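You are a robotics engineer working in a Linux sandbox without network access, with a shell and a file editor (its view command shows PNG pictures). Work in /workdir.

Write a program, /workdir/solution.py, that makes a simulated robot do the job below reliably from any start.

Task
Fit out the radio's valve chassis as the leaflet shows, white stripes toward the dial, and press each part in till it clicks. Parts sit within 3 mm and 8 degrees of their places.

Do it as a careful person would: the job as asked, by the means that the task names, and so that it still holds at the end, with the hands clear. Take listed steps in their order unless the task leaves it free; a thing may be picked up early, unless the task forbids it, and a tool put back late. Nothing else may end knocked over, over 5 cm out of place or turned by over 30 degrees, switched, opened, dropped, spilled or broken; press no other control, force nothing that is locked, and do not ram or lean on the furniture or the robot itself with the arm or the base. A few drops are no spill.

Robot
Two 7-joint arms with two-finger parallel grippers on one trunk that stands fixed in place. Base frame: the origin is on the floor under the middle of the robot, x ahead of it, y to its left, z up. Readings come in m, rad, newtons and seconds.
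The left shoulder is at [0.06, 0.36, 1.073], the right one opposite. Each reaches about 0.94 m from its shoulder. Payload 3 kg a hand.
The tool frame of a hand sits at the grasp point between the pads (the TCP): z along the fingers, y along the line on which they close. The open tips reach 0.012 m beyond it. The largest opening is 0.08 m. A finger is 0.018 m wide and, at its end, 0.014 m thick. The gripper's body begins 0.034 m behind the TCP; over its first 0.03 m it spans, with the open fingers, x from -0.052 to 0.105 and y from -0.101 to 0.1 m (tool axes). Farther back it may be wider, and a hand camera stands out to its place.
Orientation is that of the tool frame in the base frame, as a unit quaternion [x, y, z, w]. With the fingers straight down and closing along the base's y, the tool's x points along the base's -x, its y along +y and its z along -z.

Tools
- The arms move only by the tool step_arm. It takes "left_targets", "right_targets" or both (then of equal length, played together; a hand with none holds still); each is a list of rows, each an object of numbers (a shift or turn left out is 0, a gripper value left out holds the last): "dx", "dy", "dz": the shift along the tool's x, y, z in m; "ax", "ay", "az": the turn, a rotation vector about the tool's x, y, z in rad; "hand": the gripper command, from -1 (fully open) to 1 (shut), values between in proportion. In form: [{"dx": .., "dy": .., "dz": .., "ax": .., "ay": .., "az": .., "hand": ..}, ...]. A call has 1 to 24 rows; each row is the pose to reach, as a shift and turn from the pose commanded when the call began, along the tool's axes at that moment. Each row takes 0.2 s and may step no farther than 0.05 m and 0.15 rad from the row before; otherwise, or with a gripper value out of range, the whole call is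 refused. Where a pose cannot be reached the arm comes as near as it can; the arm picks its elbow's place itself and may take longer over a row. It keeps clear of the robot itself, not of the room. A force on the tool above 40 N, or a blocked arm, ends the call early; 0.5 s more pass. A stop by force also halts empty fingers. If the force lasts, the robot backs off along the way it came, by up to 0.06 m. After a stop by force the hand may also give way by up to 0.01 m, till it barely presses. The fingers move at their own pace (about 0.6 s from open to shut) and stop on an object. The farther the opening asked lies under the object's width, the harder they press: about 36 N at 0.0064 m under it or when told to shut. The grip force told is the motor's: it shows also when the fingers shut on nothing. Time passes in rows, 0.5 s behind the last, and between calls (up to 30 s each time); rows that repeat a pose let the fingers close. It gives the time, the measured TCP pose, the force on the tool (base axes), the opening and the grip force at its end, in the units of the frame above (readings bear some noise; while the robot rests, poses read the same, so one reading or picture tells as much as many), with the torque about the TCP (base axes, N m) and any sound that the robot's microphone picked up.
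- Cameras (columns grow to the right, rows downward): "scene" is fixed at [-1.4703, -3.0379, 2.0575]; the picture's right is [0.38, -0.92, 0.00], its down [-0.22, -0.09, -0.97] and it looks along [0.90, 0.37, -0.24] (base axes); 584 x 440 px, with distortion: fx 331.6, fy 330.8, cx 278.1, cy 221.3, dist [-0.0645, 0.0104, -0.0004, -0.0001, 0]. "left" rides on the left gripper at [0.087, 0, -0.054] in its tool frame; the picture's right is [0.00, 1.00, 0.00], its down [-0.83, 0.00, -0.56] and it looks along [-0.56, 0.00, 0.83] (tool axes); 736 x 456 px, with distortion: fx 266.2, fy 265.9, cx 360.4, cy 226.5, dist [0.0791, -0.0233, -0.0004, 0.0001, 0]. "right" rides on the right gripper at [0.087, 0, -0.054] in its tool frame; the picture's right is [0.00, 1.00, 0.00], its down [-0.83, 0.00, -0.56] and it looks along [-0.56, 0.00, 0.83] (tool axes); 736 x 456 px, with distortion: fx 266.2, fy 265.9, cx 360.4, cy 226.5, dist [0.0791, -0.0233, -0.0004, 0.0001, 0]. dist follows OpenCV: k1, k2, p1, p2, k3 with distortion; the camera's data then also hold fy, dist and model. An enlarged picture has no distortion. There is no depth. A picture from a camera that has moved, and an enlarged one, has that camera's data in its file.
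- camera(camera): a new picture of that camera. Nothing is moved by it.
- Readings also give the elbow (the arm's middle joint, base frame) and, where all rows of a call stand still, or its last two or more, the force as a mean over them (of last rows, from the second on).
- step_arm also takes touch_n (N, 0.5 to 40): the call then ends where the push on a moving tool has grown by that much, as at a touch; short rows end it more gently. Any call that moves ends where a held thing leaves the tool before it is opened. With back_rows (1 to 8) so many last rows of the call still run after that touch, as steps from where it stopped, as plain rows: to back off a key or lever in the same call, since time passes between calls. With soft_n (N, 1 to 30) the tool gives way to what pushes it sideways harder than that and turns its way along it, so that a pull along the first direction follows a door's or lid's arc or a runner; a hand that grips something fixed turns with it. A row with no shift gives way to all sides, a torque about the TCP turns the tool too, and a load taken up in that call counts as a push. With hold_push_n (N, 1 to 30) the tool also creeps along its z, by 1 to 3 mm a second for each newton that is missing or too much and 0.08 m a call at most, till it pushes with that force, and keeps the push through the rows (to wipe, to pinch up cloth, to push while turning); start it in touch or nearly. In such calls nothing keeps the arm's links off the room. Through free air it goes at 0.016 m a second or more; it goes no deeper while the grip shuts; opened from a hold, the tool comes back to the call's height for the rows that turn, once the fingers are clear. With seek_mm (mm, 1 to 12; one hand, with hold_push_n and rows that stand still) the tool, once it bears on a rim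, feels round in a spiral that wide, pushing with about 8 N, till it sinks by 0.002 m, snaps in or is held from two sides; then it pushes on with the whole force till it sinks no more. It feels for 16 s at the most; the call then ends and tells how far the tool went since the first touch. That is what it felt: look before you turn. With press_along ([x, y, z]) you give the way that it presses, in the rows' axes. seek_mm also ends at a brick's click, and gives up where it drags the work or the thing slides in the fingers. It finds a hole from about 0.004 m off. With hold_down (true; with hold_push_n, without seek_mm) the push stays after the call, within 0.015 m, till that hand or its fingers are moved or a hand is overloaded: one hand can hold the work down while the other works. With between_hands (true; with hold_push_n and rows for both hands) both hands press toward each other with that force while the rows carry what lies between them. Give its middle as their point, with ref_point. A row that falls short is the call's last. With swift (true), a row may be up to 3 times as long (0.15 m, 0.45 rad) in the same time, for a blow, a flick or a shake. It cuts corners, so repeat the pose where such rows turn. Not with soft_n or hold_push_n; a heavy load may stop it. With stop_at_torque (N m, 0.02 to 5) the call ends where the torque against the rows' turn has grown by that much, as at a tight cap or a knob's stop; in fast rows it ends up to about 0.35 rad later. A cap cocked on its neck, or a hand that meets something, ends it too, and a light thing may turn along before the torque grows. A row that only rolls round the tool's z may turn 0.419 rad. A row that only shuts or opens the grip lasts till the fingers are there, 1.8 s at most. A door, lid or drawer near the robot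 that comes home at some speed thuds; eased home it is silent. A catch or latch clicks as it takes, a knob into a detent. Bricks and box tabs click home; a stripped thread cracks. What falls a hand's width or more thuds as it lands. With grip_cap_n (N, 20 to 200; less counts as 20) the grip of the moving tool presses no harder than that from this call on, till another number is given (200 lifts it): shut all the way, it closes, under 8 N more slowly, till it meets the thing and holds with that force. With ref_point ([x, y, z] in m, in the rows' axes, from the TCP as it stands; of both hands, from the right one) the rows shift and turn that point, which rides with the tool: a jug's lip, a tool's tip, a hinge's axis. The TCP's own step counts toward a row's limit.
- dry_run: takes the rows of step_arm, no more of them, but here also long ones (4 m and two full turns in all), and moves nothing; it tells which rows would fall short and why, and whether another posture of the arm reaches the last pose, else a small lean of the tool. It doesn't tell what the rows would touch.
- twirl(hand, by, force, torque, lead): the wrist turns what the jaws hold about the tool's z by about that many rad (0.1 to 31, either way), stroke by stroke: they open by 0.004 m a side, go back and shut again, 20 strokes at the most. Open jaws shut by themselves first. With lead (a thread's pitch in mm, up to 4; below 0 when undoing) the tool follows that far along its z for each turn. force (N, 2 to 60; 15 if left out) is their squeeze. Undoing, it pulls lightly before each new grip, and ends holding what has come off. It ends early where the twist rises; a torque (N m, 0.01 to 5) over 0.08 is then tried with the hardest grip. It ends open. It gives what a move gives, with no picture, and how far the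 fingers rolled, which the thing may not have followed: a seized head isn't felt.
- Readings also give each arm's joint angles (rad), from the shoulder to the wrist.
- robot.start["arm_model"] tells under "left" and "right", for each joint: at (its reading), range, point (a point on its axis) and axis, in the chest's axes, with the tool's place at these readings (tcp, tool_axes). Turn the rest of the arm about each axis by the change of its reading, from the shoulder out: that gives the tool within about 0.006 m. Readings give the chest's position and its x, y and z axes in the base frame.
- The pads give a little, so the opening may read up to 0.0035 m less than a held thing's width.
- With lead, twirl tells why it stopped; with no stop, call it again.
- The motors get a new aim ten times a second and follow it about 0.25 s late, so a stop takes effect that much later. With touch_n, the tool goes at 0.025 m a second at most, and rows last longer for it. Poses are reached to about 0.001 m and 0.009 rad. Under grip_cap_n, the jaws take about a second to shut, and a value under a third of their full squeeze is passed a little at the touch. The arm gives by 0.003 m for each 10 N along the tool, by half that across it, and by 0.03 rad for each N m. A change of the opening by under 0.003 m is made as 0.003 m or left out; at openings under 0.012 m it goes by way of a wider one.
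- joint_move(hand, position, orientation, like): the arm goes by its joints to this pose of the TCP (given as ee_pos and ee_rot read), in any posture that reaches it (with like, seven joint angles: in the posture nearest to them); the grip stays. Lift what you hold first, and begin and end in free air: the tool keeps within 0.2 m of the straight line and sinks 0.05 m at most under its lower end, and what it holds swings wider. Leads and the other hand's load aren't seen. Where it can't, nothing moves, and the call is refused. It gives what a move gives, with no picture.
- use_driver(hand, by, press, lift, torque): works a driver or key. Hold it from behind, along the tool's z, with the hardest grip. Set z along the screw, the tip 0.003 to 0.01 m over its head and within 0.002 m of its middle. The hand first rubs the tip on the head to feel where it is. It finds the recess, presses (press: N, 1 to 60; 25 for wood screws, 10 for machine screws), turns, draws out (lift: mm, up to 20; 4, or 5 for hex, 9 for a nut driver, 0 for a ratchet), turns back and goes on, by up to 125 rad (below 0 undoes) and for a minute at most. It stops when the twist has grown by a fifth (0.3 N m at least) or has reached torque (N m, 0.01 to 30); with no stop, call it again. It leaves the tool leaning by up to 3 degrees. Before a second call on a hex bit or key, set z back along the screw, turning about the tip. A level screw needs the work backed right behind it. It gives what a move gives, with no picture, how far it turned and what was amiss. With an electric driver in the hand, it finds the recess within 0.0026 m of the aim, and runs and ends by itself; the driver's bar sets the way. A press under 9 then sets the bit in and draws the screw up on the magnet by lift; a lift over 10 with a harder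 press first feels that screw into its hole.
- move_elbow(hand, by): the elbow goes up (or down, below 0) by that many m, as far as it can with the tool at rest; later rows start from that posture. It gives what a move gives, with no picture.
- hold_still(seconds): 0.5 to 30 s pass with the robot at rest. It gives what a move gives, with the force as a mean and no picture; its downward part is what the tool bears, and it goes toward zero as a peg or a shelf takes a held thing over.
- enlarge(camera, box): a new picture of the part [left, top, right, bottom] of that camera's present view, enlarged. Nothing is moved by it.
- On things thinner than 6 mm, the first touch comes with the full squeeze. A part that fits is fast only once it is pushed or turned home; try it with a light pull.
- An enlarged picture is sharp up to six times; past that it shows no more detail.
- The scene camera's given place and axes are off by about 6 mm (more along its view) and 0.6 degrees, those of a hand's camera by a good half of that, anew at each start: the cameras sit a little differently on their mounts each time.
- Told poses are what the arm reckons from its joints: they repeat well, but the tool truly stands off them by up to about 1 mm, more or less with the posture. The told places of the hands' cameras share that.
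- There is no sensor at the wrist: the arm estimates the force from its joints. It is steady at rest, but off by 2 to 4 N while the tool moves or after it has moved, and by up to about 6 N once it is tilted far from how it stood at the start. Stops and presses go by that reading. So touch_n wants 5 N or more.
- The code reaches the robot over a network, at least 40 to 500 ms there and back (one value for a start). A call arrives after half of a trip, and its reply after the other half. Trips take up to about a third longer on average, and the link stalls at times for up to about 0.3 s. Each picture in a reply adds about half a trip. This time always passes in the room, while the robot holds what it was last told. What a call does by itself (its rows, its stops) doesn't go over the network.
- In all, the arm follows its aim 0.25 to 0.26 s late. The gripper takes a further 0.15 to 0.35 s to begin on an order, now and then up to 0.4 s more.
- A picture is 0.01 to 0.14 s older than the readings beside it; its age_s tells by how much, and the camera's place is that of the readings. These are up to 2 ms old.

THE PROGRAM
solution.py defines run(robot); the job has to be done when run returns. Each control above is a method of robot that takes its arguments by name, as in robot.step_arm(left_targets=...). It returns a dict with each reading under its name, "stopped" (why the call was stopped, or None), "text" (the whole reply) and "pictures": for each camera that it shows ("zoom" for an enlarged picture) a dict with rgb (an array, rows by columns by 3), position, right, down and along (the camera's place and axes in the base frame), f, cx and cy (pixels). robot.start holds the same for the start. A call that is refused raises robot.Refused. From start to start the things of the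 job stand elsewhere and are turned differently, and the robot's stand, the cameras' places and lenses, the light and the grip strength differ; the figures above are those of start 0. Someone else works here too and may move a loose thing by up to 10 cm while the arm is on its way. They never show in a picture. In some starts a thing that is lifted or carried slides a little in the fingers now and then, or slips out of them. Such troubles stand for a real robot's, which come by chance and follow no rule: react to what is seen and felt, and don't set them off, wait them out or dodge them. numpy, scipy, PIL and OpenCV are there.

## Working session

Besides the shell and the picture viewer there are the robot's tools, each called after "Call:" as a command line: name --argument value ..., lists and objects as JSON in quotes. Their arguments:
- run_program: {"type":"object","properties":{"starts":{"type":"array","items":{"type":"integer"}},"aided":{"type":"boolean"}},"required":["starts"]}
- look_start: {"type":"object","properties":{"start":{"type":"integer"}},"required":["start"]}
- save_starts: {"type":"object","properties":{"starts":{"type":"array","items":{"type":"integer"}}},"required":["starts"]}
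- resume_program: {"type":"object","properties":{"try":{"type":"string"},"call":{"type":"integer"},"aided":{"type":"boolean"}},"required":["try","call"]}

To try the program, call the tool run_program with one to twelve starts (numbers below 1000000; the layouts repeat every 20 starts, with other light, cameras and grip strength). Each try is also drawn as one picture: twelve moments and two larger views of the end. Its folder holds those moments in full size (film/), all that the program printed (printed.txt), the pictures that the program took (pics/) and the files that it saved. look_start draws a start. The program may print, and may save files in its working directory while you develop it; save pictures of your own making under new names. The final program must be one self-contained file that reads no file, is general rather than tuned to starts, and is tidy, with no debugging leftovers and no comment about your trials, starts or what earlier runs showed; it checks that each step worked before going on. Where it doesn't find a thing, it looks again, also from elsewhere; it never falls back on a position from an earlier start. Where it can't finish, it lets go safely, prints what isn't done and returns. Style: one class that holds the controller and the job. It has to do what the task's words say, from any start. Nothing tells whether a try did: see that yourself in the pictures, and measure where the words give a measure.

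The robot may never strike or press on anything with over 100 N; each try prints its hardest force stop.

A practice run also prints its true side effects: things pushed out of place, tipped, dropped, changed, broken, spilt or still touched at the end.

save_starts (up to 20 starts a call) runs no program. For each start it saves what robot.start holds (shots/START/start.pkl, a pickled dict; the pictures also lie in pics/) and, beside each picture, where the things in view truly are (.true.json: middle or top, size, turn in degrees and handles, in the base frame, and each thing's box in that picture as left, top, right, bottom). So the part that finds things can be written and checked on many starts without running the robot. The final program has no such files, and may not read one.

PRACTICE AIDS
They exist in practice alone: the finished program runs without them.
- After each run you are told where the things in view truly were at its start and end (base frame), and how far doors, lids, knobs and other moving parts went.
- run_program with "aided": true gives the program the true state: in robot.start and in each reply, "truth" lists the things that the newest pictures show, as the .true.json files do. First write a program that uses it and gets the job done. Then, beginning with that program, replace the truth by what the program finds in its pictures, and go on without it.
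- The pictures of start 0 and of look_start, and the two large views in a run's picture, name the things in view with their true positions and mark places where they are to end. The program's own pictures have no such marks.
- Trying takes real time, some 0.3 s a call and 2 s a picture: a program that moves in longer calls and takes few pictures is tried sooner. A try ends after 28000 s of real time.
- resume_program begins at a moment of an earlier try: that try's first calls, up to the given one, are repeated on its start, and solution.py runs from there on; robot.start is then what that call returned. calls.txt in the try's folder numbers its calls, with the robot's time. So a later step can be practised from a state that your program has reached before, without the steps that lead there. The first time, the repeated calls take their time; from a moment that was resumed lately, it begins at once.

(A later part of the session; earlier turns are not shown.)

```bash
cd /workdir && sed -n 420,850p main.py
```

```text
            match, core, points = self.hole_maps(view, chassis @ frame(socket), (half, half), scale)
            spots, n = np.round(np.add(SHAPES[name].pins, half) * scale).astype(int), slack * scale
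            total = sum(match[i - n:i + n + 1, j - n:j + n + 1] for i, j in spots)
            total -= 0.02 * np.hypot(*np.mgrid[-n:n + 1, -n:n + 1]) / scale
            spots += np.array(np.unravel_index(total.argmax(), total.shape)) - n
            holes = []
            for pin, (i, j) in zip(SHAPES[name].pins, spots):
                if match[i - 2:i + 3, j - 2:j + 3].max() > 0.6:
                    window = np.s_[i - 17:i + 18, j - 17:j + 18]
                    weight = (core[window] * patch)[..., None]
                    middle = (points[window] * weight).sum((0, 1)) / weight.sum()
                    holes.append((socket + np.r_[pin, 0] * MM, self.project(view, middle), name))
            if len(holes) > len(spots) / 2:  # a stray hole may be anything
                found += holes
        return [np.array(column) for column in zip(*found)] or [np.zeros((0, 3)), np.zeros((0, 2)), np.array([])]

    def fit_chassis(self, view, guess, socket=None):
        """The chassis by the holes in view, most exact at socket; None if they do not fit."""
        model, pixels, owners = self.find_holes(view, guess, 8)
        if len(model) < (2 if socket == 'fuse' else 4):
            return None
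        weight = np.array([1 if owner == socket else 0.3 for owner in owners])[:, None]

        def pose(x):
            return frame((*guess[:2, 3] + x[:2], SOCKET_TOP + x[2]), yaw_of(guess) + x[3])

        def misses(x):
            return (self.project(view, apply(pose(x), model)) - pixels) * 500 / view.f

        def costs(x, scale):
            return np.r_[scale * np.arcsinh(misses(x) * weight / scale).ravel(), x * [10, 10, 400, 8]]

        x = np.zeros(4)
        for scale in (4, 0.3):
            x = least_squares(costs, x, x_scale=MM, args=[scale]).x
        good = (norm(misses(x), axis=1) < 2.5).sum()
        return pose(x) if good >= 0.7 * len(model) else None

    def adjust(self, sightings):
        """Fit the chassis and both camera mounts to the holes seen, allowing for a small error
        of the arm in each picture. Returns whether the sightings agree."""
        spread = np.r_[np.tile([4, 4, 4, 6, 6, 6], 2), np.tile([0.5, 0.5, 0.5, 1, 1, 1], len(sightings))] * MM

        def solution(x):
            errors = (x[3:] * spread).reshape(-1, 6)
            return frame((*x[:2] * MM, SOCKET_TOP), x[2] * MM), dict(zip(SIDE, errors)), errors[2:]

        def misses(x):
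            chassis, mount, arm_errors = solution(x)
            errors = [(self.project(view, apply(chassis, model), mount[view.hand] + error) - pixels) * 3300 / view.f
                      for (view, model, pixels), error in zip(sightings, arm_errors)]
            return np.r_[np.vstack(errors).ravel(), x[3:]]

        start = np.r_[self.chassis[:2, 3] / MM, yaw_of(self.chassis) / MM, 0 * spread]
        result = least_squares(misses, start, loss='soft_l1', f_scale=2)
        if np.quantile(abs(result.fun), 0.9) > 4 or abs(result.x[3:]).max() > 8:
            return False
        self.chassis, self.mount, _ = solution(result.x)
        return True

    def calibrate(self, sightings):
        """Find the chassis from several sides, and with it how the camera sits on the hand."""
        side, earlier = SIDE[self.hand], len(sightings)
        for back, across, z, yaw, tilt in CALIBRATION_VIEWS:
            x, y = self.chassis[:2, 3]
            self.move(hand_pose((x - back, y + across * side, z), yaw * side * DEG, tilt * DEG), rest=1)
            known = len(sightings) > earlier
            view = self.look(apply(self.chassis, [(0, 0.15, 0), (0, -0.15, 0)]), 0.06 if known else 0.1)
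            guess = self.chassis if known else self.search_chassis(view, self.chassis)
            model, pixels, _ = self.find_holes(view, guess, 7)
            if len(model) < 22:
                continue
            self.chassis = guess
            if self.adjust(sightings + [(view, model, pixels)]):
                sightings.append((view, model, pixels))
            if len(sightings) == earlier + 4:
                return
        raise RuntimeError('the chassis is not seen')

    def search_board(self, view, guess):
        """The wooden board near guess, as a rectangle redder than the table; None if absent."""
        best = (0.2, None)
        for turn in range(-24, 25, 2):
            pose = at_height(guess, PLATE) @ frame(yaw=turn * DEG)
            image, points = self.plan_view(view, pose, (280, 270), 2)
            red = np.log(image + 5) @ [1, -0.5, -0.5]
            if np.isfinite(red).mean() < 0.1:
                break
            wood = np.nan_to_num(np.clip((red - np.nanquantile(red, 0.3)) * 12 - 0.9, 0, 1), nan=0.3)
            core, board, ground = (cv2.boxFilter(wood, -1, (107 + n, 117 + n), normalize=False) for n in (-12, 0, 12))
            score = (board - core - (ground - board)) / 2700 * board / (107 * 117)
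            score, points = score[70:-70, 65:-65], points[70:-70, 65:-65]
            if score.max() > best[0]:
                found = frame(points.reshape(-1, 3)[score.argmax()], yaw_of(pose)) @ frame((0.003, 0, 0))
                best = (score.max(), found)
        return best[1]

    # ---- Finding parts

    @staticmethod
    def outline(shape, eye):
        """Edges of shape that show from eye: points (mm), outward normals, and signs that say
        whether the outside is brighter (1), darker (-1) or either (0)."""
        edges = []

        def add(points, along, outward, sign, radius=0.0):
            normals = unit(np.cross(along, points - eye))
            normals *= np.sign((normals * outward).sum(-1))[:, None]
            edges.append((points + radius * normals, normals, np.full(len(points), sign)))

        def line(start, end, outward, sign, radius=0.0, gap=1.5):
            along = np.subtract(end, start)
            count = max(2, int(norm(along) / gap))
            add(start + np.outer((np.arange(count) + 0.5) / count, along), along, outward, sign, radius)

        def ring(radius, z):
            angle = np.arange(0, 2 * np.pi, 1.5 / radius)
            outward = np.c_[np.cos(angle), np.sin(angle), 0 * angle]
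            return outward * radius + UP * z, outward

        def rim(points, outward, sign):
            add(points, np.cross(UP, outward), outward - UP * 0.1, sign)

        def blocked(points, reach):
            ray = points[:, None] + unit(eye - points)[:, None] * reach[:, None]
            if shape is FUSE:
                return (abs(ray - UP * shape.half[2]) < shape.half - shape.rounding / 2).all(-1).any(1)
            radii, heights = np.transpose(shape.side)
            return (norm(ray[..., :2], axis=-1) < np.interp(ray[..., 2], heights, radii, 0, 0) - 0.25).any(1)

        if shape is POCKET:
            rim(*ring(POCKET_RADIUS, 0), 1)
            return edges[0]
        if shape is FUSE:
            core, axes = shape.half - shape.rounding, np.eye(3)
            for i, one, other in product(range(3), (1, -1), (1, -1)):
                faces = axes[i - 1] * one, axes[i - 2] * other
                middle = UP * shape.half[2] + sum(faces) * core
                if np.prod([(eye - middle) @ face - shape.rounding for face in faces]) < 0:
                    line(middle - axes[i] * core, middle + axes[i] * core, sum(faces), 0, shape.rounding)
        else:
            for (r0, z0), (r1, z1) in zip(shape.side, shape.side[1:]):
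                z, slope = np.arange(z0 + 1, z1 - 0.5, 1.5), (r1 - r0) / (z1 - z0)
                r = r0 + slope * (z - z0)
                cosine = (r + slope * (eye[2] - z)) / norm(eye[:2])
                shows = abs(cosine) < 0.95
                for way in (1, -1):
                    angle = np.arctan2(eye[1], eye[0]) + way * np.arccos(cosine[shows])
                    outward = np.c_[np.cos(angle), np.sin(angle), 0 * angle]
                    add(outward * r[shows, None] + np.outer(z[shows], UP), outward * slope + UP, outward,
                        int(z0 == 0 and shape is not CAN))
                if z1 > 30 and shape is not CAN:
                    points, outward = ring(r1, z1)
                    grazed = ~blocked(points, np.arange(-21, 22, 2.0))
                    rim(points[grazed], outward[grazed], 0)
            for radius, z in shape.rims:
                rim(*ring(radius, z), 0)
        if shape.pins is FOUR_PINS:
            rim(*ring(15.72, 0.55), 1)
            for y in (1.95, -1.95):
                line((-16.3, y, 1), (-16.3, y, 23), (0, y, 0), -1, gap=0.8)
            line((-16.3, -1.95, 23), (-16.3, 1.95, 23), UP, -1, gap=0.8)
        for pin, way in product(shape.pins, (1, -1)):
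            root, across = np.r_[pin, 0], way * unit(np.cross(UP, eye))
            line(root - 13 * UP, root, across, 0, PIN_RADIUS)
            line(root - 13.3 * UP + PIN_RADIUS * across, root - PIN_LENGTH * UP + 0.3 * across, across, 0, gap=1)
        points, normals, signs = (np.concatenate(column) for column in zip(*edges))
        shows = ~blocked(points, np.arange(1, 70, 2.0))
        return points[shows], normals[shows], signs[shows]

    def edges(self, view, shape, pose, features, grip=None):
        """These features of the outline, less what the fingers hide at height grip."""
        points, normals, signs = self.outline(shape, apply(inv(pose), self.eye(view)[:3, 3]) / MM)
        keep = np.select([points[:, 2] < 0, signs < 0], [PINS, STRIPE], BODY) & features > 0
        if grip is not None:
            keep &= abs(points[:, 2] - grip) > 13
        return points[keep], normals[keep], signs[keep]

    @staticmethod
    def contrast(inner, outer, signs):
        step = outer - inner
        return np.nan_to_num(np.maximum(np.where(signs, signs * step.mean(-1), norm(step, axis=-1) / 1.7), 0))

    def pixel_size(self, view, pose):
        return norm(pose[:3, 3] - self.eye(view)[:3, 3]) / view.f / MM

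    def scan(self, view, shape, poses, gap, features, grip=None):
        """Edge evidence for each of the poses, which all show the shape much as the middle one."""
        middle, stride = poses[len(poses) // 2], int(1.5 * gap)
        points, normals, signs = (column[::stride] for column in self.edges(view, shape, middle, features, grip))
        if not len(points):
            return np.zeros(len(poses))
        blur = max(0.8, 0.6 * gap / self.pixel_size(view, middle))
        inner, outer = (self.sample(view, apply(poses, (points + way * gap * normals) * MM), blur) for way in (-1, 1))
        edge = self.contrast(inner, outer, signs) / (np.nan_to_num(inner + outer).mean(-1) / 2 + 30)
        return (edge / (edge + 0.25)).mean(1)

    def match(self, view, shape, pose, window, features, grip):
        """For each outline point in view, the way (mm) to the nearest edge and that edge's strength."""
        points, normals, signs = self.edges(view, shape, pose, features, grip)
        if not len(points):
            return points, normals, *np.zeros((3, 0))
        pixel = self.pixel_size(view, pose)
        count = int(5 * window / pixel) + 3
        t = np.arange(-count, count + 1) * pixel / 2
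        colours = self.sample(view, apply(pose, (points[:, None] + t[:, None] * normals[:, None]) * MM))
        edge = self.contrast(colours[:, :-4], colours[:, 4:], signs[:, None])
        edge /= np.nan_to_num(colours).mean((1, 2))[:, None] + 30
        before, here, after, t = edge[:, :-2], edge[:, 1:-1], edge[:, 2:], t[3:-3]
        peaks = ((here >= before) & (here > after)) * here ** 2 / (here ** 2 + 0.08 ** 2)
        best = np.arange(len(points)), (peaks * np.exp(-0.5 * (t / window) ** 2)).argmax(1)
        between = (before - after) / np.minimum(before - 2 * here + after, -1e-6)
        shifts = t[best[1]] + pixel / 4 * np.clip(between[best], -1, 1)
        return points, normals, shifts, peaks[best], np.isfinite(colours).all((1, 2))

    def fit(self, views, shape, pose, slack, features, grip=None):
        """Draw the outline onto the nearest edges. slack (mm, rad) says how far pose may be off.
        Returns the pose and the share of the outline that lies on an edge."""
        pivot = frame(UP * (grip or 0) * MM)
        guess, prior = pose @ pivot, np.diag(0.25 / np.square(slack))
        for window in np.maximum((2, 1.2, 0.8, 0.5, 0.4, 0.4), self.pixel_size(views[0], pose)):
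            matches = [self.match(view, shape, pose, window, features, grip) for view in views]
            points, normals, shifts, strength, in_view = map(np.concatenate, zip(*matches))
            if len(points) < 10:
                return pose, 0.0
            slopes = np.c_[normals, np.cross(points - pivot[:3, 3] / MM, normals)]
            pull = prior @ (offset(pose @ pivot, guess) / [MM, MM, MM, 1, 1, 1])
            change = np.zeros(6)
            for scale in (1, 0.6, 0.4, 0.3):
                weight = strength / (1 + ((shifts - slopes @ change) / (scale * window)) ** 2) ** 1.5
                change = np.linalg.solve(slopes.T @ (slopes * weight[:, None]) + prior,
                                         slopes.T @ (weight * shifts) + pull)
            pose = pose @ pivot @ frame(change[:3] * MM, turn=change[3:]) @ inv(pivot)
        on_edge = strength * (abs(shifts - slopes @ change) < 1.5 * window)
        enough = 0.6 * len(points) if grip is None else min(0.6 * len(points), 60)
        return pose, on_edge @ in_view / max(in_view.sum(), enough)

    def spot(self, view, shape, guess, reach, grip=None):
        """A thing that stands upright within reach mm of guess: its pose and how well it fits."""
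        step = 1 if reach < 20 else 2
        towards = guess[:3, 3] - self.eye(view)[:3, 3]
        facing = np.arctan2(towards[1], towards[0])
        shifts = np.mgrid[-reach:reach + 1:step, -reach:reach + 1:step].reshape(2, -1).T
        poses = np.tile(frame(guess[:3, 3], yaw_of(guess) if shape is FUSE else facing), (len(shifts), 1, 1))
        poses[:, :2, 3] += shifts * MM
        pose = poses[self.scan(view, shape, poses, step, BODY, grip).argmax()]
        if shape.pins:
            turns = np.arange(-72, 73, 3) if shape is not FUSE else np.arange(-24, 25, 3)
            poses = np.array([pose @ frame(yaw=turn * DEG) for turn in turns])
            scores = self.scan(view, shape, poses, 1, BODY if shape is FUSE else STRIPE, grip)
            pose = poses[scores.argmax()] if scores.max() > 0.3 else frame(pose[:3, 3], yaw_of(guess))
        else:
            pose = frame(pose[:3, 3], yaw_of(guess))
        fits = [self.fit([view], shape, start, STANDING, BODY | STRIPE, grip) for start in (guess, pose)]
        pose, quality = max(fits, key=lambda found: found[1] + 0.05 * (found is fits[0]))
        return frame(pose[:3, 3], yaw_of(pose) if shape.pins else yaw_of(guess)), quality

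    def measure_held(self, view):
        """Update how the part sits in the fingers, where it may have slid or swung."""
        held, tool = self.held, self.tool(self.hand)
        shape = SHAPES[held.name]
        features = WHOLE if shape is FUSE or stands(self.loose[held.name]) else BODY
        gripped, pitches = tool @ held.gripped, [0] if shape is CAN else range(-10, 11, 2)
        changes = product(np.arange(-4, 30, 1.5), pitches, range(-4, 5, 2), (-2.5, 0, 2.5))
        poses = np.array([tool @ frame((shift * MM, 0, 0), turn=[roll * DEG, pitch * DEG, 0])
                          @ held.gripped @ frame(-UP * slide * MM) for slide, pitch, roll, shift in changes])
        scores = self.scan(view, shape, poses, 1.3, features, (inv(gripped) @ tool)[2, 3] / MM + 5)
        bands = np.array_split(np.arange(len(poses)), 8)
        tries = [tool @ held.pose, gripped, *(poses[band[scores[band].argmax()]] for band in bands)]
        slack = HELD if shape.pins is FOUR_PINS else HELD_SQUARELY
        fits = [self.fit([view], shape, pose, slack, features, (inv(pose) @ tool)[2, 3] / MM) for pose in tries]
        pose, quality = max(fits, key=lambda found: found[1] + 0.02 * (found is fits[0])
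                            - 0.5 * norm(offset(gripped, found[0])[3:5]))
        if quality < 0.4:
            return False
        if shape is CAN or features == BODY:
            pose = pose @ frame(yaw=offset(pose, gripped)[5])
        held.pose = inv(tool) @ pose
        return True

    # ---- The map of the table

    def seat(self, name):
        z = DECK if SHAPES[name] is CAN else SOCKET_TOP
        return self.chassis @ frame(np.r_[SOCKETS[name], 0] * MM + UP * (z - SOCKET_TOP))

    def store(self, name):
        board, x, y, turn = STORES[name]
        return at_height(self.boards[board] @ frame((x * MM, y * MM, 0), turn * DEG),
                         RACK if SHAPES[name].pins else PLATE)

    def overview(self, place, side, margin=0.25):
        """A picture from high up of the surroundings of a point, from one of three sides."""
        back, across, yaw = OVERVIEWS[side]
        self.swing(hand_pose((min(place[0] - back, 0.74), min(place[1] + across, 0.5), 1.05), yaw * DEG, 0))
        return self.look(place, margin)

    def survey_board(self, board):
        """Find a board; the parts on it go with it."""
        self.use('left' if board == 'valves' else 'right')
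        guess = self.boards.get(board, frame((0.74, 0.44 if board == 'valves' else -0.2, PLATE)))
        for attempt in range(3):
            found = self.search_board(self.overview(guess[:3, 3], attempt), guess)
            if found is not None:
                break
        else:
            raise RuntimeError(f'the board of {board} is not seen')
        if board not in self.boards:
            self.boards[board] = found
            self.loose.update({name: self.store(name) for name in STORES if STORES[name][0] == board})
        elif not near(found, guess, 0.008, 4 * DEG):
            self.boards[board] = found
            for name, pose in self.loose.items():
                if abs(offset(guess, pose)[:2]).max() < 0.11:
                    self.loose[name] = found @ inv(guess) @ pose

    def support(self, points):
        """Height of what lies under each point."""
        heights = np.full(len(points), TABLE)
        for board in self.boards.values():
            x, y, _ = apply(inv(board), points).T
            heights[(abs(x) < 0.115) & (abs(y) < 0.105)] = PLATE
            heights[(abs(x + 0.038) < 0.073) & (abs(y) < 0.1)] = RACK
        x, y, _ = apply(inv(self.chassis), points).T
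        heights[(abs(x) < 0.08) & (abs(y) < 0.178)] = DECK
        return heights

    def search_part(self, name):
        """Look for a part that has been moved or has fallen, ever farther from where it was."""
        shape = SHAPES[name]
        self.survey_board(min(self.boards, key=lambda board: norm(offset(self.boards[board], self.loose[name])[:2])))
        last = self.loose[name]
        for spot in [last[:2, 3], *sorted(SEARCH_SPOTS, key=lambda spot: norm(spot - last[:2, 3]))]:
            place = np.r_[spot, RACK]
            views = self.views_round(name, place, 0.15)
            fits = [self.locate(views, shape, guess, views[0]) for guess in (last, self.seat(name), self.store(name))]
            if max(quality for _, quality in fits) < 0.65:
                fits += [self.locate(views, shape, *guess) for guess in self.candidates(views, shape, place)]
            pose, quality = max(fits, key=lambda found: found[1])
            if quality > 0.48:
                views = self.views_round(name, middle_of(shape, pose), 0.065)
                pose, quality = self.fit_either_way(views, shape, pose)
            if quality > 0.58:
                self.loose[name] = self.resting(shape, pose, yaw_of(last) if stands(last) else 0)
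                if stands(pose) and shape.pins is FOUR_PINS:
                    self.find_stripe(name)
                return True
        return False

    def views_round(self, name, place, margin):
        self.use('left' if place[1] > 0 else 'right')
        return [self.cover(self.overview(place, side, margin), name) for side in range(3)]

    @staticmethod
    def resting(shape, pose, yaw):
        """A pose as planning wants it: upright and, if round, turned by yaw; lying with x down;
        or upside down with x away from the robot."""
        if stands(pose):
            return frame(pose[:3, 3], np.arctan(np.tan(yaw_of(pose))) if shape is FUSE else yaw)
        axis = -UP if upside_down(pose) else pose[:3, 2]
        return pose if shape is FUSE else poses_along(shape, middle_of(shape, pose)[None], axis)[0]

    def find_stripe(self, name):
        """Look at a standing part from all round to see which way its stripe points."""
        foot = self.loose[name][:3, 3]
        poses = [frame(foot, turn * DEG) for turn in range(0, 360, 3)]
        scores = np.zeros(len(poses))
        for yaw in (70, 0, -80, -170):
            self.swing(at_height(frame(foot, yaw * DEG) @ hand_pose((-0.05, 0, 0), 0, 0), 0.99))
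            view = self.cover(self.look(foot + UP * 0.02, 0.04), name)
            scores += [self.scan(view, SHAPES[name], pose[None], 1.2, STRIPE)[0] ** 2 for pose in poses]
        self.loose[name] = poses[scores.argmax()]

    def candidates(self, views, shape, place):
        """The likeliest poses round a point of a fallen part or a moved can, each with a picture
        that shows it: by all pictures together, and by each alone in case the part lies propped up."""
        tile = np.mgrid[-45:46:3, -45:46:3, 0:1].reshape(3, -1).T
        spots = place + np.vstack([tile + (x, y, 0) for x, y in product((-93, 0, 93), repeat=2)]) * MM
        spots[:, 2] = self.support(spots)
        poses = [poses_along(CAN, spots + middle_of(CAN, np.eye(4)), UP)] if shape is CAN else []
        for turn, roll in product(range(0, 360, 10), (0, 90) if shape is FUSE else [0]):
            spin = frame(yaw=roll * DEG)
            middles = spots + UP * half_thickness(shape, spin[0, :3]) * MM
            poses.append(poses_along(shape, middles, frame(yaw=turn * DEG)[:3, 0]) @ spin)
        by_view = np.array([[np.concatenate([self.scan(view, shape, part, 2.2, fallen_features(shape, part[0]))
                                             for part in np.split(stack, 9)]) for stack in poses] for view in views])
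        prior = -0.6 * norm(spots - place, axis=1)
        if shape is FUSE:  # it is white, so it has more blue in it than the wood and the table
            tops = (spots + UP * 0.024).reshape(9, -1, 3)
            blue = np.nan_to_num([self.sample(view, tops, 6)[..., 2].ravel() for view in views]).mean(0)
            prior += 0.6 * blue / np.quantile(blue, 0.99)
        for scores, view in zip([by_view.mean(0), *by_view], [views[0], *views]):
            merits = scores.max(0) - 0.6 * scores.mean(0) + prior
            for _ in range(10):
                best = merits.argmax()
                yield poses[scores[:, best].argmax()][best], view
                merits[norm(spots - spots[best], axis=1) < 0.018] = -1

    def locate(self, views, shape, guess, seen_in):
        """Fit a part in any stance to several pictures, from a guess that is unsure in depth."""
        noise, pose, features = np.random.default_rng(0), guess, fallen_features(shape, guess)
        for depth, across, gap in ((16, 2, 3), (5, 2.5, 2), (2, 1.5, 1.5)):
            ends = apply(pose, np.outer([0, shape.side[-1][1] * MM], UP))
            shifts = noise.normal(size=(2001, 2, 1)) * depth * unit(ends - self.eye(seen_in)[:3, 3])
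            shifts += noise.normal(size=shifts.shape) * across
            shifts[len(shifts) // 2] = 0
            ends = ends + shifts * MM
            poses = poses_along(shape, ends.mean(1), unit(ends[:, 1] - ends[:, 0]), pose[:3, 0])
            pose = poses[sum(self.scan(view, shape, poses, gap, features) for view in views).argmax()]
        return self.fit_either_way(views, shape, pose)

    def fit_either_way(self, views, shape, pose):
        """The best fit with either end as the foot; for the fuse also squarely on a face."""
        middle, fits = frame(middle_of(shape, np.eye(4))), []
        for turn in range(0, 360, 90 if shape is FUSE else 180):
            start = pose @ middle @ frame(turn=[turn * DEG, 0, 0]) @ inv(middle)
            found, quality = self.fit(views, shape, start, LYING, fallen_features(shape, start))
            fits.append((found, quality + 0.03 * stands(found)))
            if shape is FUSE and not stands(found):
                found, quality = self.fit(views, shape, self.levelled(start), resting_slack(start, 5, 0.1), WHOLE)
                fits.append((found, quality + 0.03))
        return max([found for found in fits if self.possible(shape, found[0])],
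                   key=lambda found: found[1], default=(pose, 0))

    def possible(self, shape, pose):
        """Whether a part can be there: not sunk into its support or a socket, and its pins in the open."""
        middle = middle_of(shape, pose)
        floor = self.support(middle + np.mgrid[-1:2, -1:2, 0:1].reshape(3, -1).T * 0.008).min()
        sockets = apply(self.chassis, np.c_[list(SOCKETS.values()), [-9] * len(SOCKETS)] * MM)
        if stands(pose) and shape.pins and pose[2, 3] < floor + 0.012:
            return min(norm(offset(self.store(name), pose)[:2]) for name in STORES) < 0.008
```

```bash
cd /workdir && sed -n 850,1290p main.py
```

```text
            return min(norm(offset(self.store(name), pose)[:2]) for name in STORES) < 0.008
        return middle[2] > floor + 0.004 and norm(sockets - middle, axis=1).min() > 0.014

    def levelled(self, pose):
        """The fuse laid down on its lowest face."""
        upward, middle = upward_axis(pose), middle_of(FUSE, pose)
        normal = pose[:3, :3] @ upward
        rest = np.r_[middle[:2], self.support(middle[None])[0] + half_thickness(FUSE, upward) * MM]
        turn = np.cross(normal, UP) / np.sinc(np.arccos(min(normal[2], 1)) / np.pi)
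        return frame(rest, turn=turn) @ frame(-middle) @ pose

    def places(self):
        return {**self.loose, **{name: self.seat(name) for name in self.fitted}}

    # ---- Planning a grip

    @staticmethod
    def box_points(low, high, gap=10):
        """Points on the top and the sides of a box."""
        axes = [np.linspace(a, b, int((b - a) / gap) + 2) for a, b in zip(low, high)]
        points = np.stack(np.meshgrid(*axes), -1).reshape(-1, 3)
        return points[(points[:, :2] == low[:2]).any(1) | (points == high).any(1)] * MM

    def skin(self, shape):
        if shape is FUSE:
            return self.box_points((-8, -17, 0), (8, 17, 32))
        radii, heights = np.transpose(shape.side)
        z = np.unique(np.r_[np.arange(0, heights[-1], 8), heights])
        ring = np.exp(1j * np.arange(16) * np.pi / 8) * np.interp(z, heights, radii)[:, None]
        return np.c_[ring.real.ravel(), ring.imag.ravel(), np.repeat(z, 16)] * MM

    def other_parts(self, but):
        return np.vstack([apply(pose, self.skin(SHAPES[name])) for name, pose in self.places().items() if name != but])

    def obstacles(self, but):
        chassis = [self.box_points((10, -166, -18), (74, -106, 37)),
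                   self.box_points((-80, -178, -40), (80, 178, -18), 14)]
        chassis += [self.box_points((x - 16, y - 16, -18), (x + 16, y + 16, 0)) for x, y in SOCKETS.values()]
        points = [apply(self.chassis, np.vstack(chassis))]
        points += [apply(board, self.box_points((-111, -100, 10), (35, 100, 20), 14)) for board in self.boards.values()]
        return np.vstack(points + [self.other_parts(but)])

    @staticmethod
    def opening(shape):
        return (2 * max(radius for radius, _ in shape.side) + 12) * MM

    @staticmethod
    def clearance(points, tool, boxes):
        """Least distance from the points to boxes in the tool frame."""
        local = apply(inv(tool), points)
        local = local[(abs(local - [0.03, 0, -0.06]) < [0.1, 0.12, 0.09]).all(1)]
        outside = abs(local[:, None] - boxes.mean(1)) - abs(boxes[:, 1] - boxes[:, 0]) / 2
        return (norm(np.maximum(outside, 0), axis=2) + np.minimum(outside.max(2), 0)).min(initial=0.05)

    def ease(self, hand, tool, shape, points):
        """Merit of a tool pose by the room round the open gripper and the reach to spare."""
        axis = tool[:3, 2]
        wrist = tool[:3, 3] - 0.207 * axis
        span = wrist - [0.06, 0.36 * SIDE[hand], 1.073]
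        reach = 0.719 - np.hypot(span @ axis, norm(np.cross(span, axis)) - 0.088)
        if reach < 0.012 or wrist[1] > ARM_LIMIT_Y:
            return None
        finger = FINGER_BOXES + [0, self.opening(shape) / 2, 0]
        boxes = np.vstack([PALM_BOXES, finger, finger * [1, -1, 1]])
        corners = apply(tool, np.vstack([boxes[:, ends, range(3)] for ends in product((0, 1), repeat=3)]))
        room = min(self.clearance(points, tool, boxes), (corners[:, 2] - self.support(corners)).min())
        return np.array([min(room, 0.009) / MM, min(reach, 0.04) * 200]) if room > 0.002 else None

    def arm_pose(self, hand, angles):
        """At these joint angles: the tool's pose, and points in the forearm from the elbow to the
        wrist and on to the knuckle beside it."""
        arm = self.arms[hand]
        pose, joints = frame(self.robot.start['chest position']), []
        for point, axis, angle in zip(arm['point'], arm['axis'], angles - arm['at']):
            joints.append(apply(pose, [point, point + KNUCKLE * axis]))
            pose = pose @ frame(point, turn=axis * angle) @ frame(-point)
        tool = pose @ frame(arm['tcp'], turn=Rotation.from_matrix(arm['tool_axes'].T).as_rotvec())
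        return tool, np.vstack([np.linspace(joints[3][0], joints[5][0], 7), joints[5][1]])

    def posture(self, hand, tool, points, like=EASY_POSTURE):
        """Joint angles, well within their ranges, that give a tool pose and keep the forearm off
        the points; None if there are none."""
        def misses(angles):
            pose, forearm = self.arm_pose(hand, angles)
            beyond = np.r_[forearm[:-1, 1].max() - ARM_LIMIT_Y, ARM_LIMIT_Z - forearm[:, 2].min(),
                           2 * (FOREARM_RADIUS - cdist(forearm, points).min())]
            return np.r_[offset(pose, tool) * [1, 1, 1, 0.3, 0.3, 0.3], np.maximum(beyond, 0) * 0.2,
                         (angles - like) * 0.003]

        low, high = (self.arms[hand]['range'] + [0.15, -0.15]).T
        for twist in (0, 1.6, -1.6):
            start = np.clip(np.add(like, [0, 0, 0, 0, twist, 0, 0]), low, high)
            result = least_squares(misses, start, bounds=(low, high), ftol=0.01, max_nfev=40)
            if norm(result.fun[:-7]) < 0.002:
                return result.x
        return None

    def grips(self, shape, source):
        """Ways to take a standing or a lying part: tool poses in its frame, with their merits."""
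        upright, facing = stands(source), frame(yaw=underside(source))
        if upright:
            choices, yaws = product(shape.grips, range(5, 51, 5), [0], [0]), range(-50, 51, 10)
        else:
            heights = (*shape.grips, 46, 30, 15) if shape is CAN else (*shape.grips, 13)
            choices, yaws = product(heights, range(40, 151, 10), (0, 3, 6, 9, 12), (0, 1)), (-20, 0, 20)
        own = self.skin(shape)
        for height, tilt, rise, flip in choices:
            grip = facing @ hand_pose((-rise * MM, 0, height * MM), 0, tilt * DEG) @ frame(yaw=flip * np.pi)
            merit = -abs(tilt - (30 if upright else 70)) / 20 - abs(height - shape.grips[0]) / 10 - rise * 0.7
            if self.clearance(own, grip, PALM_BOXES) > 0.003:
                for yaw in [0] if shape is FUSE else yaws:
                    yield frame(yaw=yaw * DEG) @ grip, merit - abs(yaw) / 50

    def plan(self, name, source, targets):
        """The best trip from source to one of the targets (kind, pose), or None."""
        shape, points, trips = SHAPES[name], self.obstacles(name), []
        below = 0.1 if shape is CAN and targets and targets[0][0] == 'seat' else 0.06
        for hand, (grip, merit) in product(SIDE, self.grips(shape, source)):
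            _, down, along = apply(inv(grip @ self.lens[hand].on_tool), -UP * below)
            if targets and stands(targets[0][1]) and (grip[2, 0] > 0 or abs(down) > 0.8 * along):
                continue  # the camera would not see where the part goes
            merit -= 4 * sum(near(source @ grip, missed, 0.015, 15 * DEG) for missed in self.missed_grips)
            start = self.ease(hand, source @ grip, shape, points)
            for kind, target in [] if start is None else targets:
                end = self.ease(hand, target @ grip, shape, points)
                if end is not None:
                    trips.append(SimpleNamespace(hand=hand, grip=grip, kind=kind, target=target,
                                                 merit=merit + np.minimum(start, end).sum() + (hand == 'left')))
        trips.sort(key=lambda trip: -trip.merit)
        for _ in range(25):
            if not trips:
                break
            best = trips.pop(0)
            tool = source @ best.grip
            best.taking = self.posture(best.hand, tool, points)
            best.coming = None if best.taking is None else self.posture(
                best.hand, hovering(tool, TRAVEL_HEIGHT), points, best.taking)
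            if best.coming is None:
                trips = [trip for trip in trips if trip.hand != best.hand or not near(trip.grip, best.grip, 1, 0.05)]
                continue
            best.placing = self.posture(best.hand, best.target @ best.grip, points)
            if best.placing is not None:
                return best
        return None

    def route(self, name):
        """The next trip. A standing part goes to its seat and a fallen one is stood up; where no
        hand can do that at once, the part is first put where one can, or at least nearer."""
        source = self.loose[name]
        if stands(source):
            goals, stops = [('seat', self.seat(name))], self.stands_for(name, [-10])
        else:
            goals = self.stands_for(name, range(0, 360, 30) if SHAPES[name] is FUSE else range(-75, 76, 25))
            stops = self.beds_for(name, [frame(yaw=turn * DEG)[:3, 0] for turn in (180, 160, -160)])
        trip = self.plan(name, source, goals)
        if trip:
            return trip
        for kind, place in stops:
            trip = self.plan(name, source, [(kind, place)])
            if trip and self.plan(name, place, goals):
                return trip
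        if stands(source) or source[0, 3] < BED_X + 0.08:
            return None
        axis = -UP if upside_down(source) else unit(source[:3, 2] * [1, 1, 0])
        return self.plan(name, source, self.beds_for(name, [axis]))

    def vacant(self, name, places):
        others, own = self.other_parts(name)[:, :2], self.skin(SHAPES[name])[::5]
        return [(kind, place) for kind, place in places
                if norm(apply(place, own)[:, None, :2] - others, axis=2).min() > 0.012]

    def stands_for(self, name, yaws):
        """Free places where a part can stand."""
        spots = [('pocket', self.store(other)[:3, 3]) for other in STORES if SHAPES[other].pins]
        if SHAPES[name] is CAN:
            spots.append(('flat', np.r_[apply(self.chassis, (-0.15, -0.11, 0))[:2], TABLE]))
        return self.vacant(name, [(kind, frame(spot, yaw * DEG)) for kind, spot in spots for yaw in yaws])

    def beds_for(self, name, axes):
        """Free places in front of the chassis where a fallen part can rest, along one of the axes."""
        shape, spin, beds = SHAPES[name], frame(yaw=-underside(self.loose[name])), []
        for axis in axes:
            half = shape.side[-1][1] / 2 if axis[2] else half_thickness(shape, spin[0, :3])
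            middles = np.array([(BED_X, self.chassis[1, 3] + y, TABLE + half * MM) for y in (0, -0.08)])
            beds += [('bed', pose @ spin) for pose in poses_along(shape, middles, axis)]
        return self.vacant(name, beds)

    # ---- Handling a part

    def check_grip(self):
        if self.held and self.now[f'{self.hand}_width'] < 0.008:
            self.loose[self.held.name][:2, 3] = (self.tool(self.hand) @ self.held.pose)[:2, 3]
            self.held = None
            raise RuntimeError('it slipped out of the fingers')

    def sight(self, name, guess, reach, grip=None):
        """Look closely at a part that stands or lies near guess."""
        shape = SHAPES[name]
        top = shape.side[-1][1] if grip is None else grip
        view = self.cover(self.look(apply(guess, [(0, 0, 0), (0, 0, top * MM)]), 0.034), name)
        if stands(guess):
            pose, quality = self.spot(view, shape, guess, reach, grip)
        else:
            pose, quality = self.fit([view], shape, guess, resting_slack(guess, 1, 0.02), fallen_features(shape, guess))
        if quality < (0.35 if grip is None else 0.25):
            raise RuntimeError('it is not where it was expected')
        return pose

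    def pick(self, name, trip):
        shape, height = SHAPES[name], trip.grip[2, 3] / MM
        self.use(trip.hand)
        tool = self.loose[name] @ trip.grip
        self.missed_grips.append(tool)  # struck off again once the part is held
        self.swing(hovering(tool, TRAVEL_HEIGHT), trip.coming)
        top = apply(self.loose[name], self.skin(shape))[:, 2].max()
        self.go(hovering(tool, max(top + 0.06, 0.95)), opening=self.opening(shape), rest=1)
        self.loose[name] = self.sight(name, self.loose[name], 14)
        tool = self.loose[name] @ trip.grip
        self.go(at_height(tool, self.tool(self.hand)[2, 3]))
        self.go(tool, step=0.01, touch_n=8)
        self.loose[name] = self.sight(name, self.loose[name], 5, height)
        self.settle(self.loose[name] @ trip.grip)
        width = self.set_jaws(0)
        radii, heights = np.transpose(shape.side)
        half = half_thickness(FUSE, trip.grip[:3, 1]) if shape is FUSE else np.interp(height, heights, radii)
        if abs(width / MM - 2 * half) > 8:
            raise RuntimeError('the fingers did not close on it')
        self.missed_grips.pop()
        pose = inv(self.tool(self.hand)) @ self.loose[name]
        self.held = SimpleNamespace(name=name, pose=pose, gripped=pose, posture=trip.taking)

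    def lift(self):
        tool = self.tool(self.hand)
        self.go(raised(tool, 0.025), step=0.008)
        self.go(raised(tool, CARRY_HEIGHT - (tool @ self.held.pose)[2, 3]), step=0.02)

    def find_target(self, view, kind, target):
        """Where the held part has to go, as a picture shows it; None if it does not."""
        name = self.held.name
        if kind == 'pocket':
            pocket, quality = self.spot(view, POCKET, target, 10)
            return pocket if quality > 0.35 else None
        if kind != 'seat':
            return target
        chassis = self.fit_chassis(view, self.chassis, name)
        if chassis is not None:
            self.chassis = chassis
            return self.seat(name)
        if name not in COVERED:
            return None
        if self.gap_over(target) < 0.08:  # the can is over its coil and hides it
            return target
        coil, quality = self.spot(view, COIL, self.seat(COVERED[name]), 6)
        return frame((*coil[:2, 3], DECK), yaw_of(target)) if quality > 0.35 else None

    def aim(self, kind, target, height):
        """Hold the part upright at height over its target, as one picture shows both."""
        for _ in range(4):
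            self.go(raised(target, height) @ inv(self.held.pose), step=0.01, rest=1, touch_n=8)
            view = self.look([target[:3, 3], self.tool(self.hand)[:3, 3] - UP * 0.012], 0.024)
            if not self.measure_held(view):
                raise RuntimeError('it is not seen in the fingers')
            found = self.find_target(view, kind, target)
            if found is None:
                height += 0.005
                continue
            target = found
            if near(self.tool(self.hand) @ self.held.pose, raised(target, height), 0.003, 2 * DEG):
                break
        if found is None:
            raise RuntimeError('its place is not seen')
        return target

    def gap_over(self, target):
        return (self.tool(self.hand) @ self.held.pose)[2, 3] - target[2, 3]

    def push(self, target, force):
        """Straight down, a little past the target, till the push reaches force."""
        tool = self.tool(self.hand)
        self.move(raised(tool, -self.gap_over(target) - 0.002 - force * 0.0007), step=0.002, touch_n=force)
        self.check_grip()
        return self.gap_over(target)

    def lower(self, kind, target, posture):
        """Bring the held part over its target and let it down into it."""
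        shape = SHAPES[self.held.name]
        above = at_height(target, CARRY_HEIGHT) @ inv(self.held.pose)
        if norm(offset(self.tool(self.hand), above)[3:]) > 65 * DEG:
            self.swing(at_height(above, TURN_HEIGHT), posture)
        self.go(above, step=0.03)
        if kind == 'bed':
            self.go(raised(target, 0.02) @ inv(self.held.pose), step=0.01, touch_n=8)
            self.push(target, 5)
            return target
        onto_coil = shape is CAN and kind == 'seat'
        if onto_coil:
            target = self.aim(kind, target, 0.1)
        entered = 0.003 if kind != 'seat' else 0.007 if onto_coil else 0.012
        for dx, dy in ((0, 0), (0, 0), (1, 0), (-1, 0), (0, 1), (0, -1), (2, 0), (-2, 0)):
            target = self.aim(kind, target, 0.03 if onto_coil else 0.06 if shape is CAN else 0.042)
            self.settle(target @ frame((dx * 0.0012, dy * 0.0012, 0.02)) @ inv(self.held.pose))
            if self.push(target, 6) < entered or self.push(target, 10) < entered:
                return target
        raise RuntimeError('it does not go in')

    def press_home(self, seat):
        for force in (22, 28, 34):
            self.push(seat, force)
            if self.held.name in self.clicked:
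                return

    def release(self):
        name, pose = self.held.name, self.tool(self.hand) @ self.held.pose
        self.loose[name] = frame(pose[:3, 3], yaw_of(pose)) if stands(pose) else pose
        self.held = None
        self.set_jaws(self.opening(SHAPES[name]))

    def carry(self, name, trip):
        """One trip of a part. Returns whether it is home."""
        kind, target = trip.kind, trip.target
        in_socket = near(self.loose[name], self.seat(name), 0.006, 10 * DEG)
        self.pick(name, trip)
        if not in_socket:
            self.clicked.discard(name)
            self.lift()
            target = self.lower(kind, target, trip.placing)
        if kind == 'seat':
            self.press_home(target)
        gap, grip = self.gap_over(target), inv(self.held.pose)[2, 3] / MM
        self.release()
        if kind != 'bed':
            self.loose[name] = self.sight(name, target, 5, grip)
        self.go(raised(self.tool(self.hand), 0.03), step=0.01)
        self.rise()
        if kind != 'seat':
            return False
        if name not in self.clicked and not (in_socket and gap < 0.0015):
            raise RuntimeError('it did not click')
        if not near(self.loose[name], target, 0.003, 8 * DEG):
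            raise RuntimeError('it does not sit right')
        return True

    def put_back(self):
        """Set the held part down where it was taken from."""
        name = self.held.name
        source = self.loose[name]
        kind = 'bed' if not stands(source) else 'pocket' if SHAPES[name].pins else 'flat'
        try:
            self.lift()
            self.lower(kind, source, self.held.posture)
        except (RuntimeError, ValueError):
            if self.held:
                self.push(source, 6)
        if self.held:
            self.release()

    def survey_chassis(self):
        self.use('left')
        for side in range(3):
            view = self.overview(self.chassis[:3, 3], side)
            chassis = self.fit_chassis(view, self.search_chassis(view, self.chassis))
            if chassis is not None:
                self.chassis = at_height(chassis, SOCKET_TOP)
                return

    def advance(self, name):
        """Take a part one trip further. Returns False if there is no way to do so for now."""
        if name in self.unsure:
            self.survey_chassis()
            if not self.search_part(name):
                print(f'{name}: it is not found')
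                self.tries[name] -= TRIES // 2
                return False
            self.unsure.discard(name)
        if name in self.clicked and norm(offset(self.loose[name], self.seat(name))[:3]) < 0.004:
            home = True
        else:
            trip = self.route(name)
            if trip is None:
                return False
            if not stands(self.loose[name]):
                self.unsure.add(name)
            home = self.carry(name, trip)
        if home:
            self.fitted.append(name)
            del self.loose[name]
        return True

    def attempt(self, name):
        """Advance a part; after a trouble, let go of it safely and have it looked for anew."""
        try:
            if not self.advance(name):
                return False
        except (RuntimeError, ValueError, self.robot.Refused) as trouble:
            print(f'{name}: {trouble}')
            if self.held:
                self.put_back()
            if self.hand:
                self.set_jaws(self.opening(SHAPES[name]))
                self.rise()
            self.unsure.add(name)
        self.tries[name] -= 1
        return True

    def due(self):
        """The parts still to be fitted, in the leaflet's order; a can has to wait for its coil."""
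        return [name for name in SOCKETS
                if name in self.loose and self.tries[name] > 0 and COVERED.get(name) not in self.loose]

    def survey(self):
        sightings = []
        for hand in SIDE:
            self.use(hand)
        for hand, board in (('right', 'coils'), ('left', 'valves')):
            self.use(hand)
            self.swing(hand_pose((0.62, 0.12 + 0.2 * SIDE[hand], 1.05), 0, 0))
            self.set_jaws(0.08)
            self.calibrate(sightings)
            self.survey_board(board)

    def do_job(self):
        for _ in range(3):
            try:
                self.survey()
            except (RuntimeError, ValueError, self.robot.Refused) as trouble:
                print(f'survey: {trouble}')
                continue
            while any(self.attempt(name) for name in self.due()):
                pass
            break
        self.park()
        missing = [name for name in SOCKETS if name not in self.fitted]
        print('Not fitted: ' + ', '.join(missing) if missing else 'All parts are fitted.')


def run(robot):
    ChassisFitter(robot).do_job()
```

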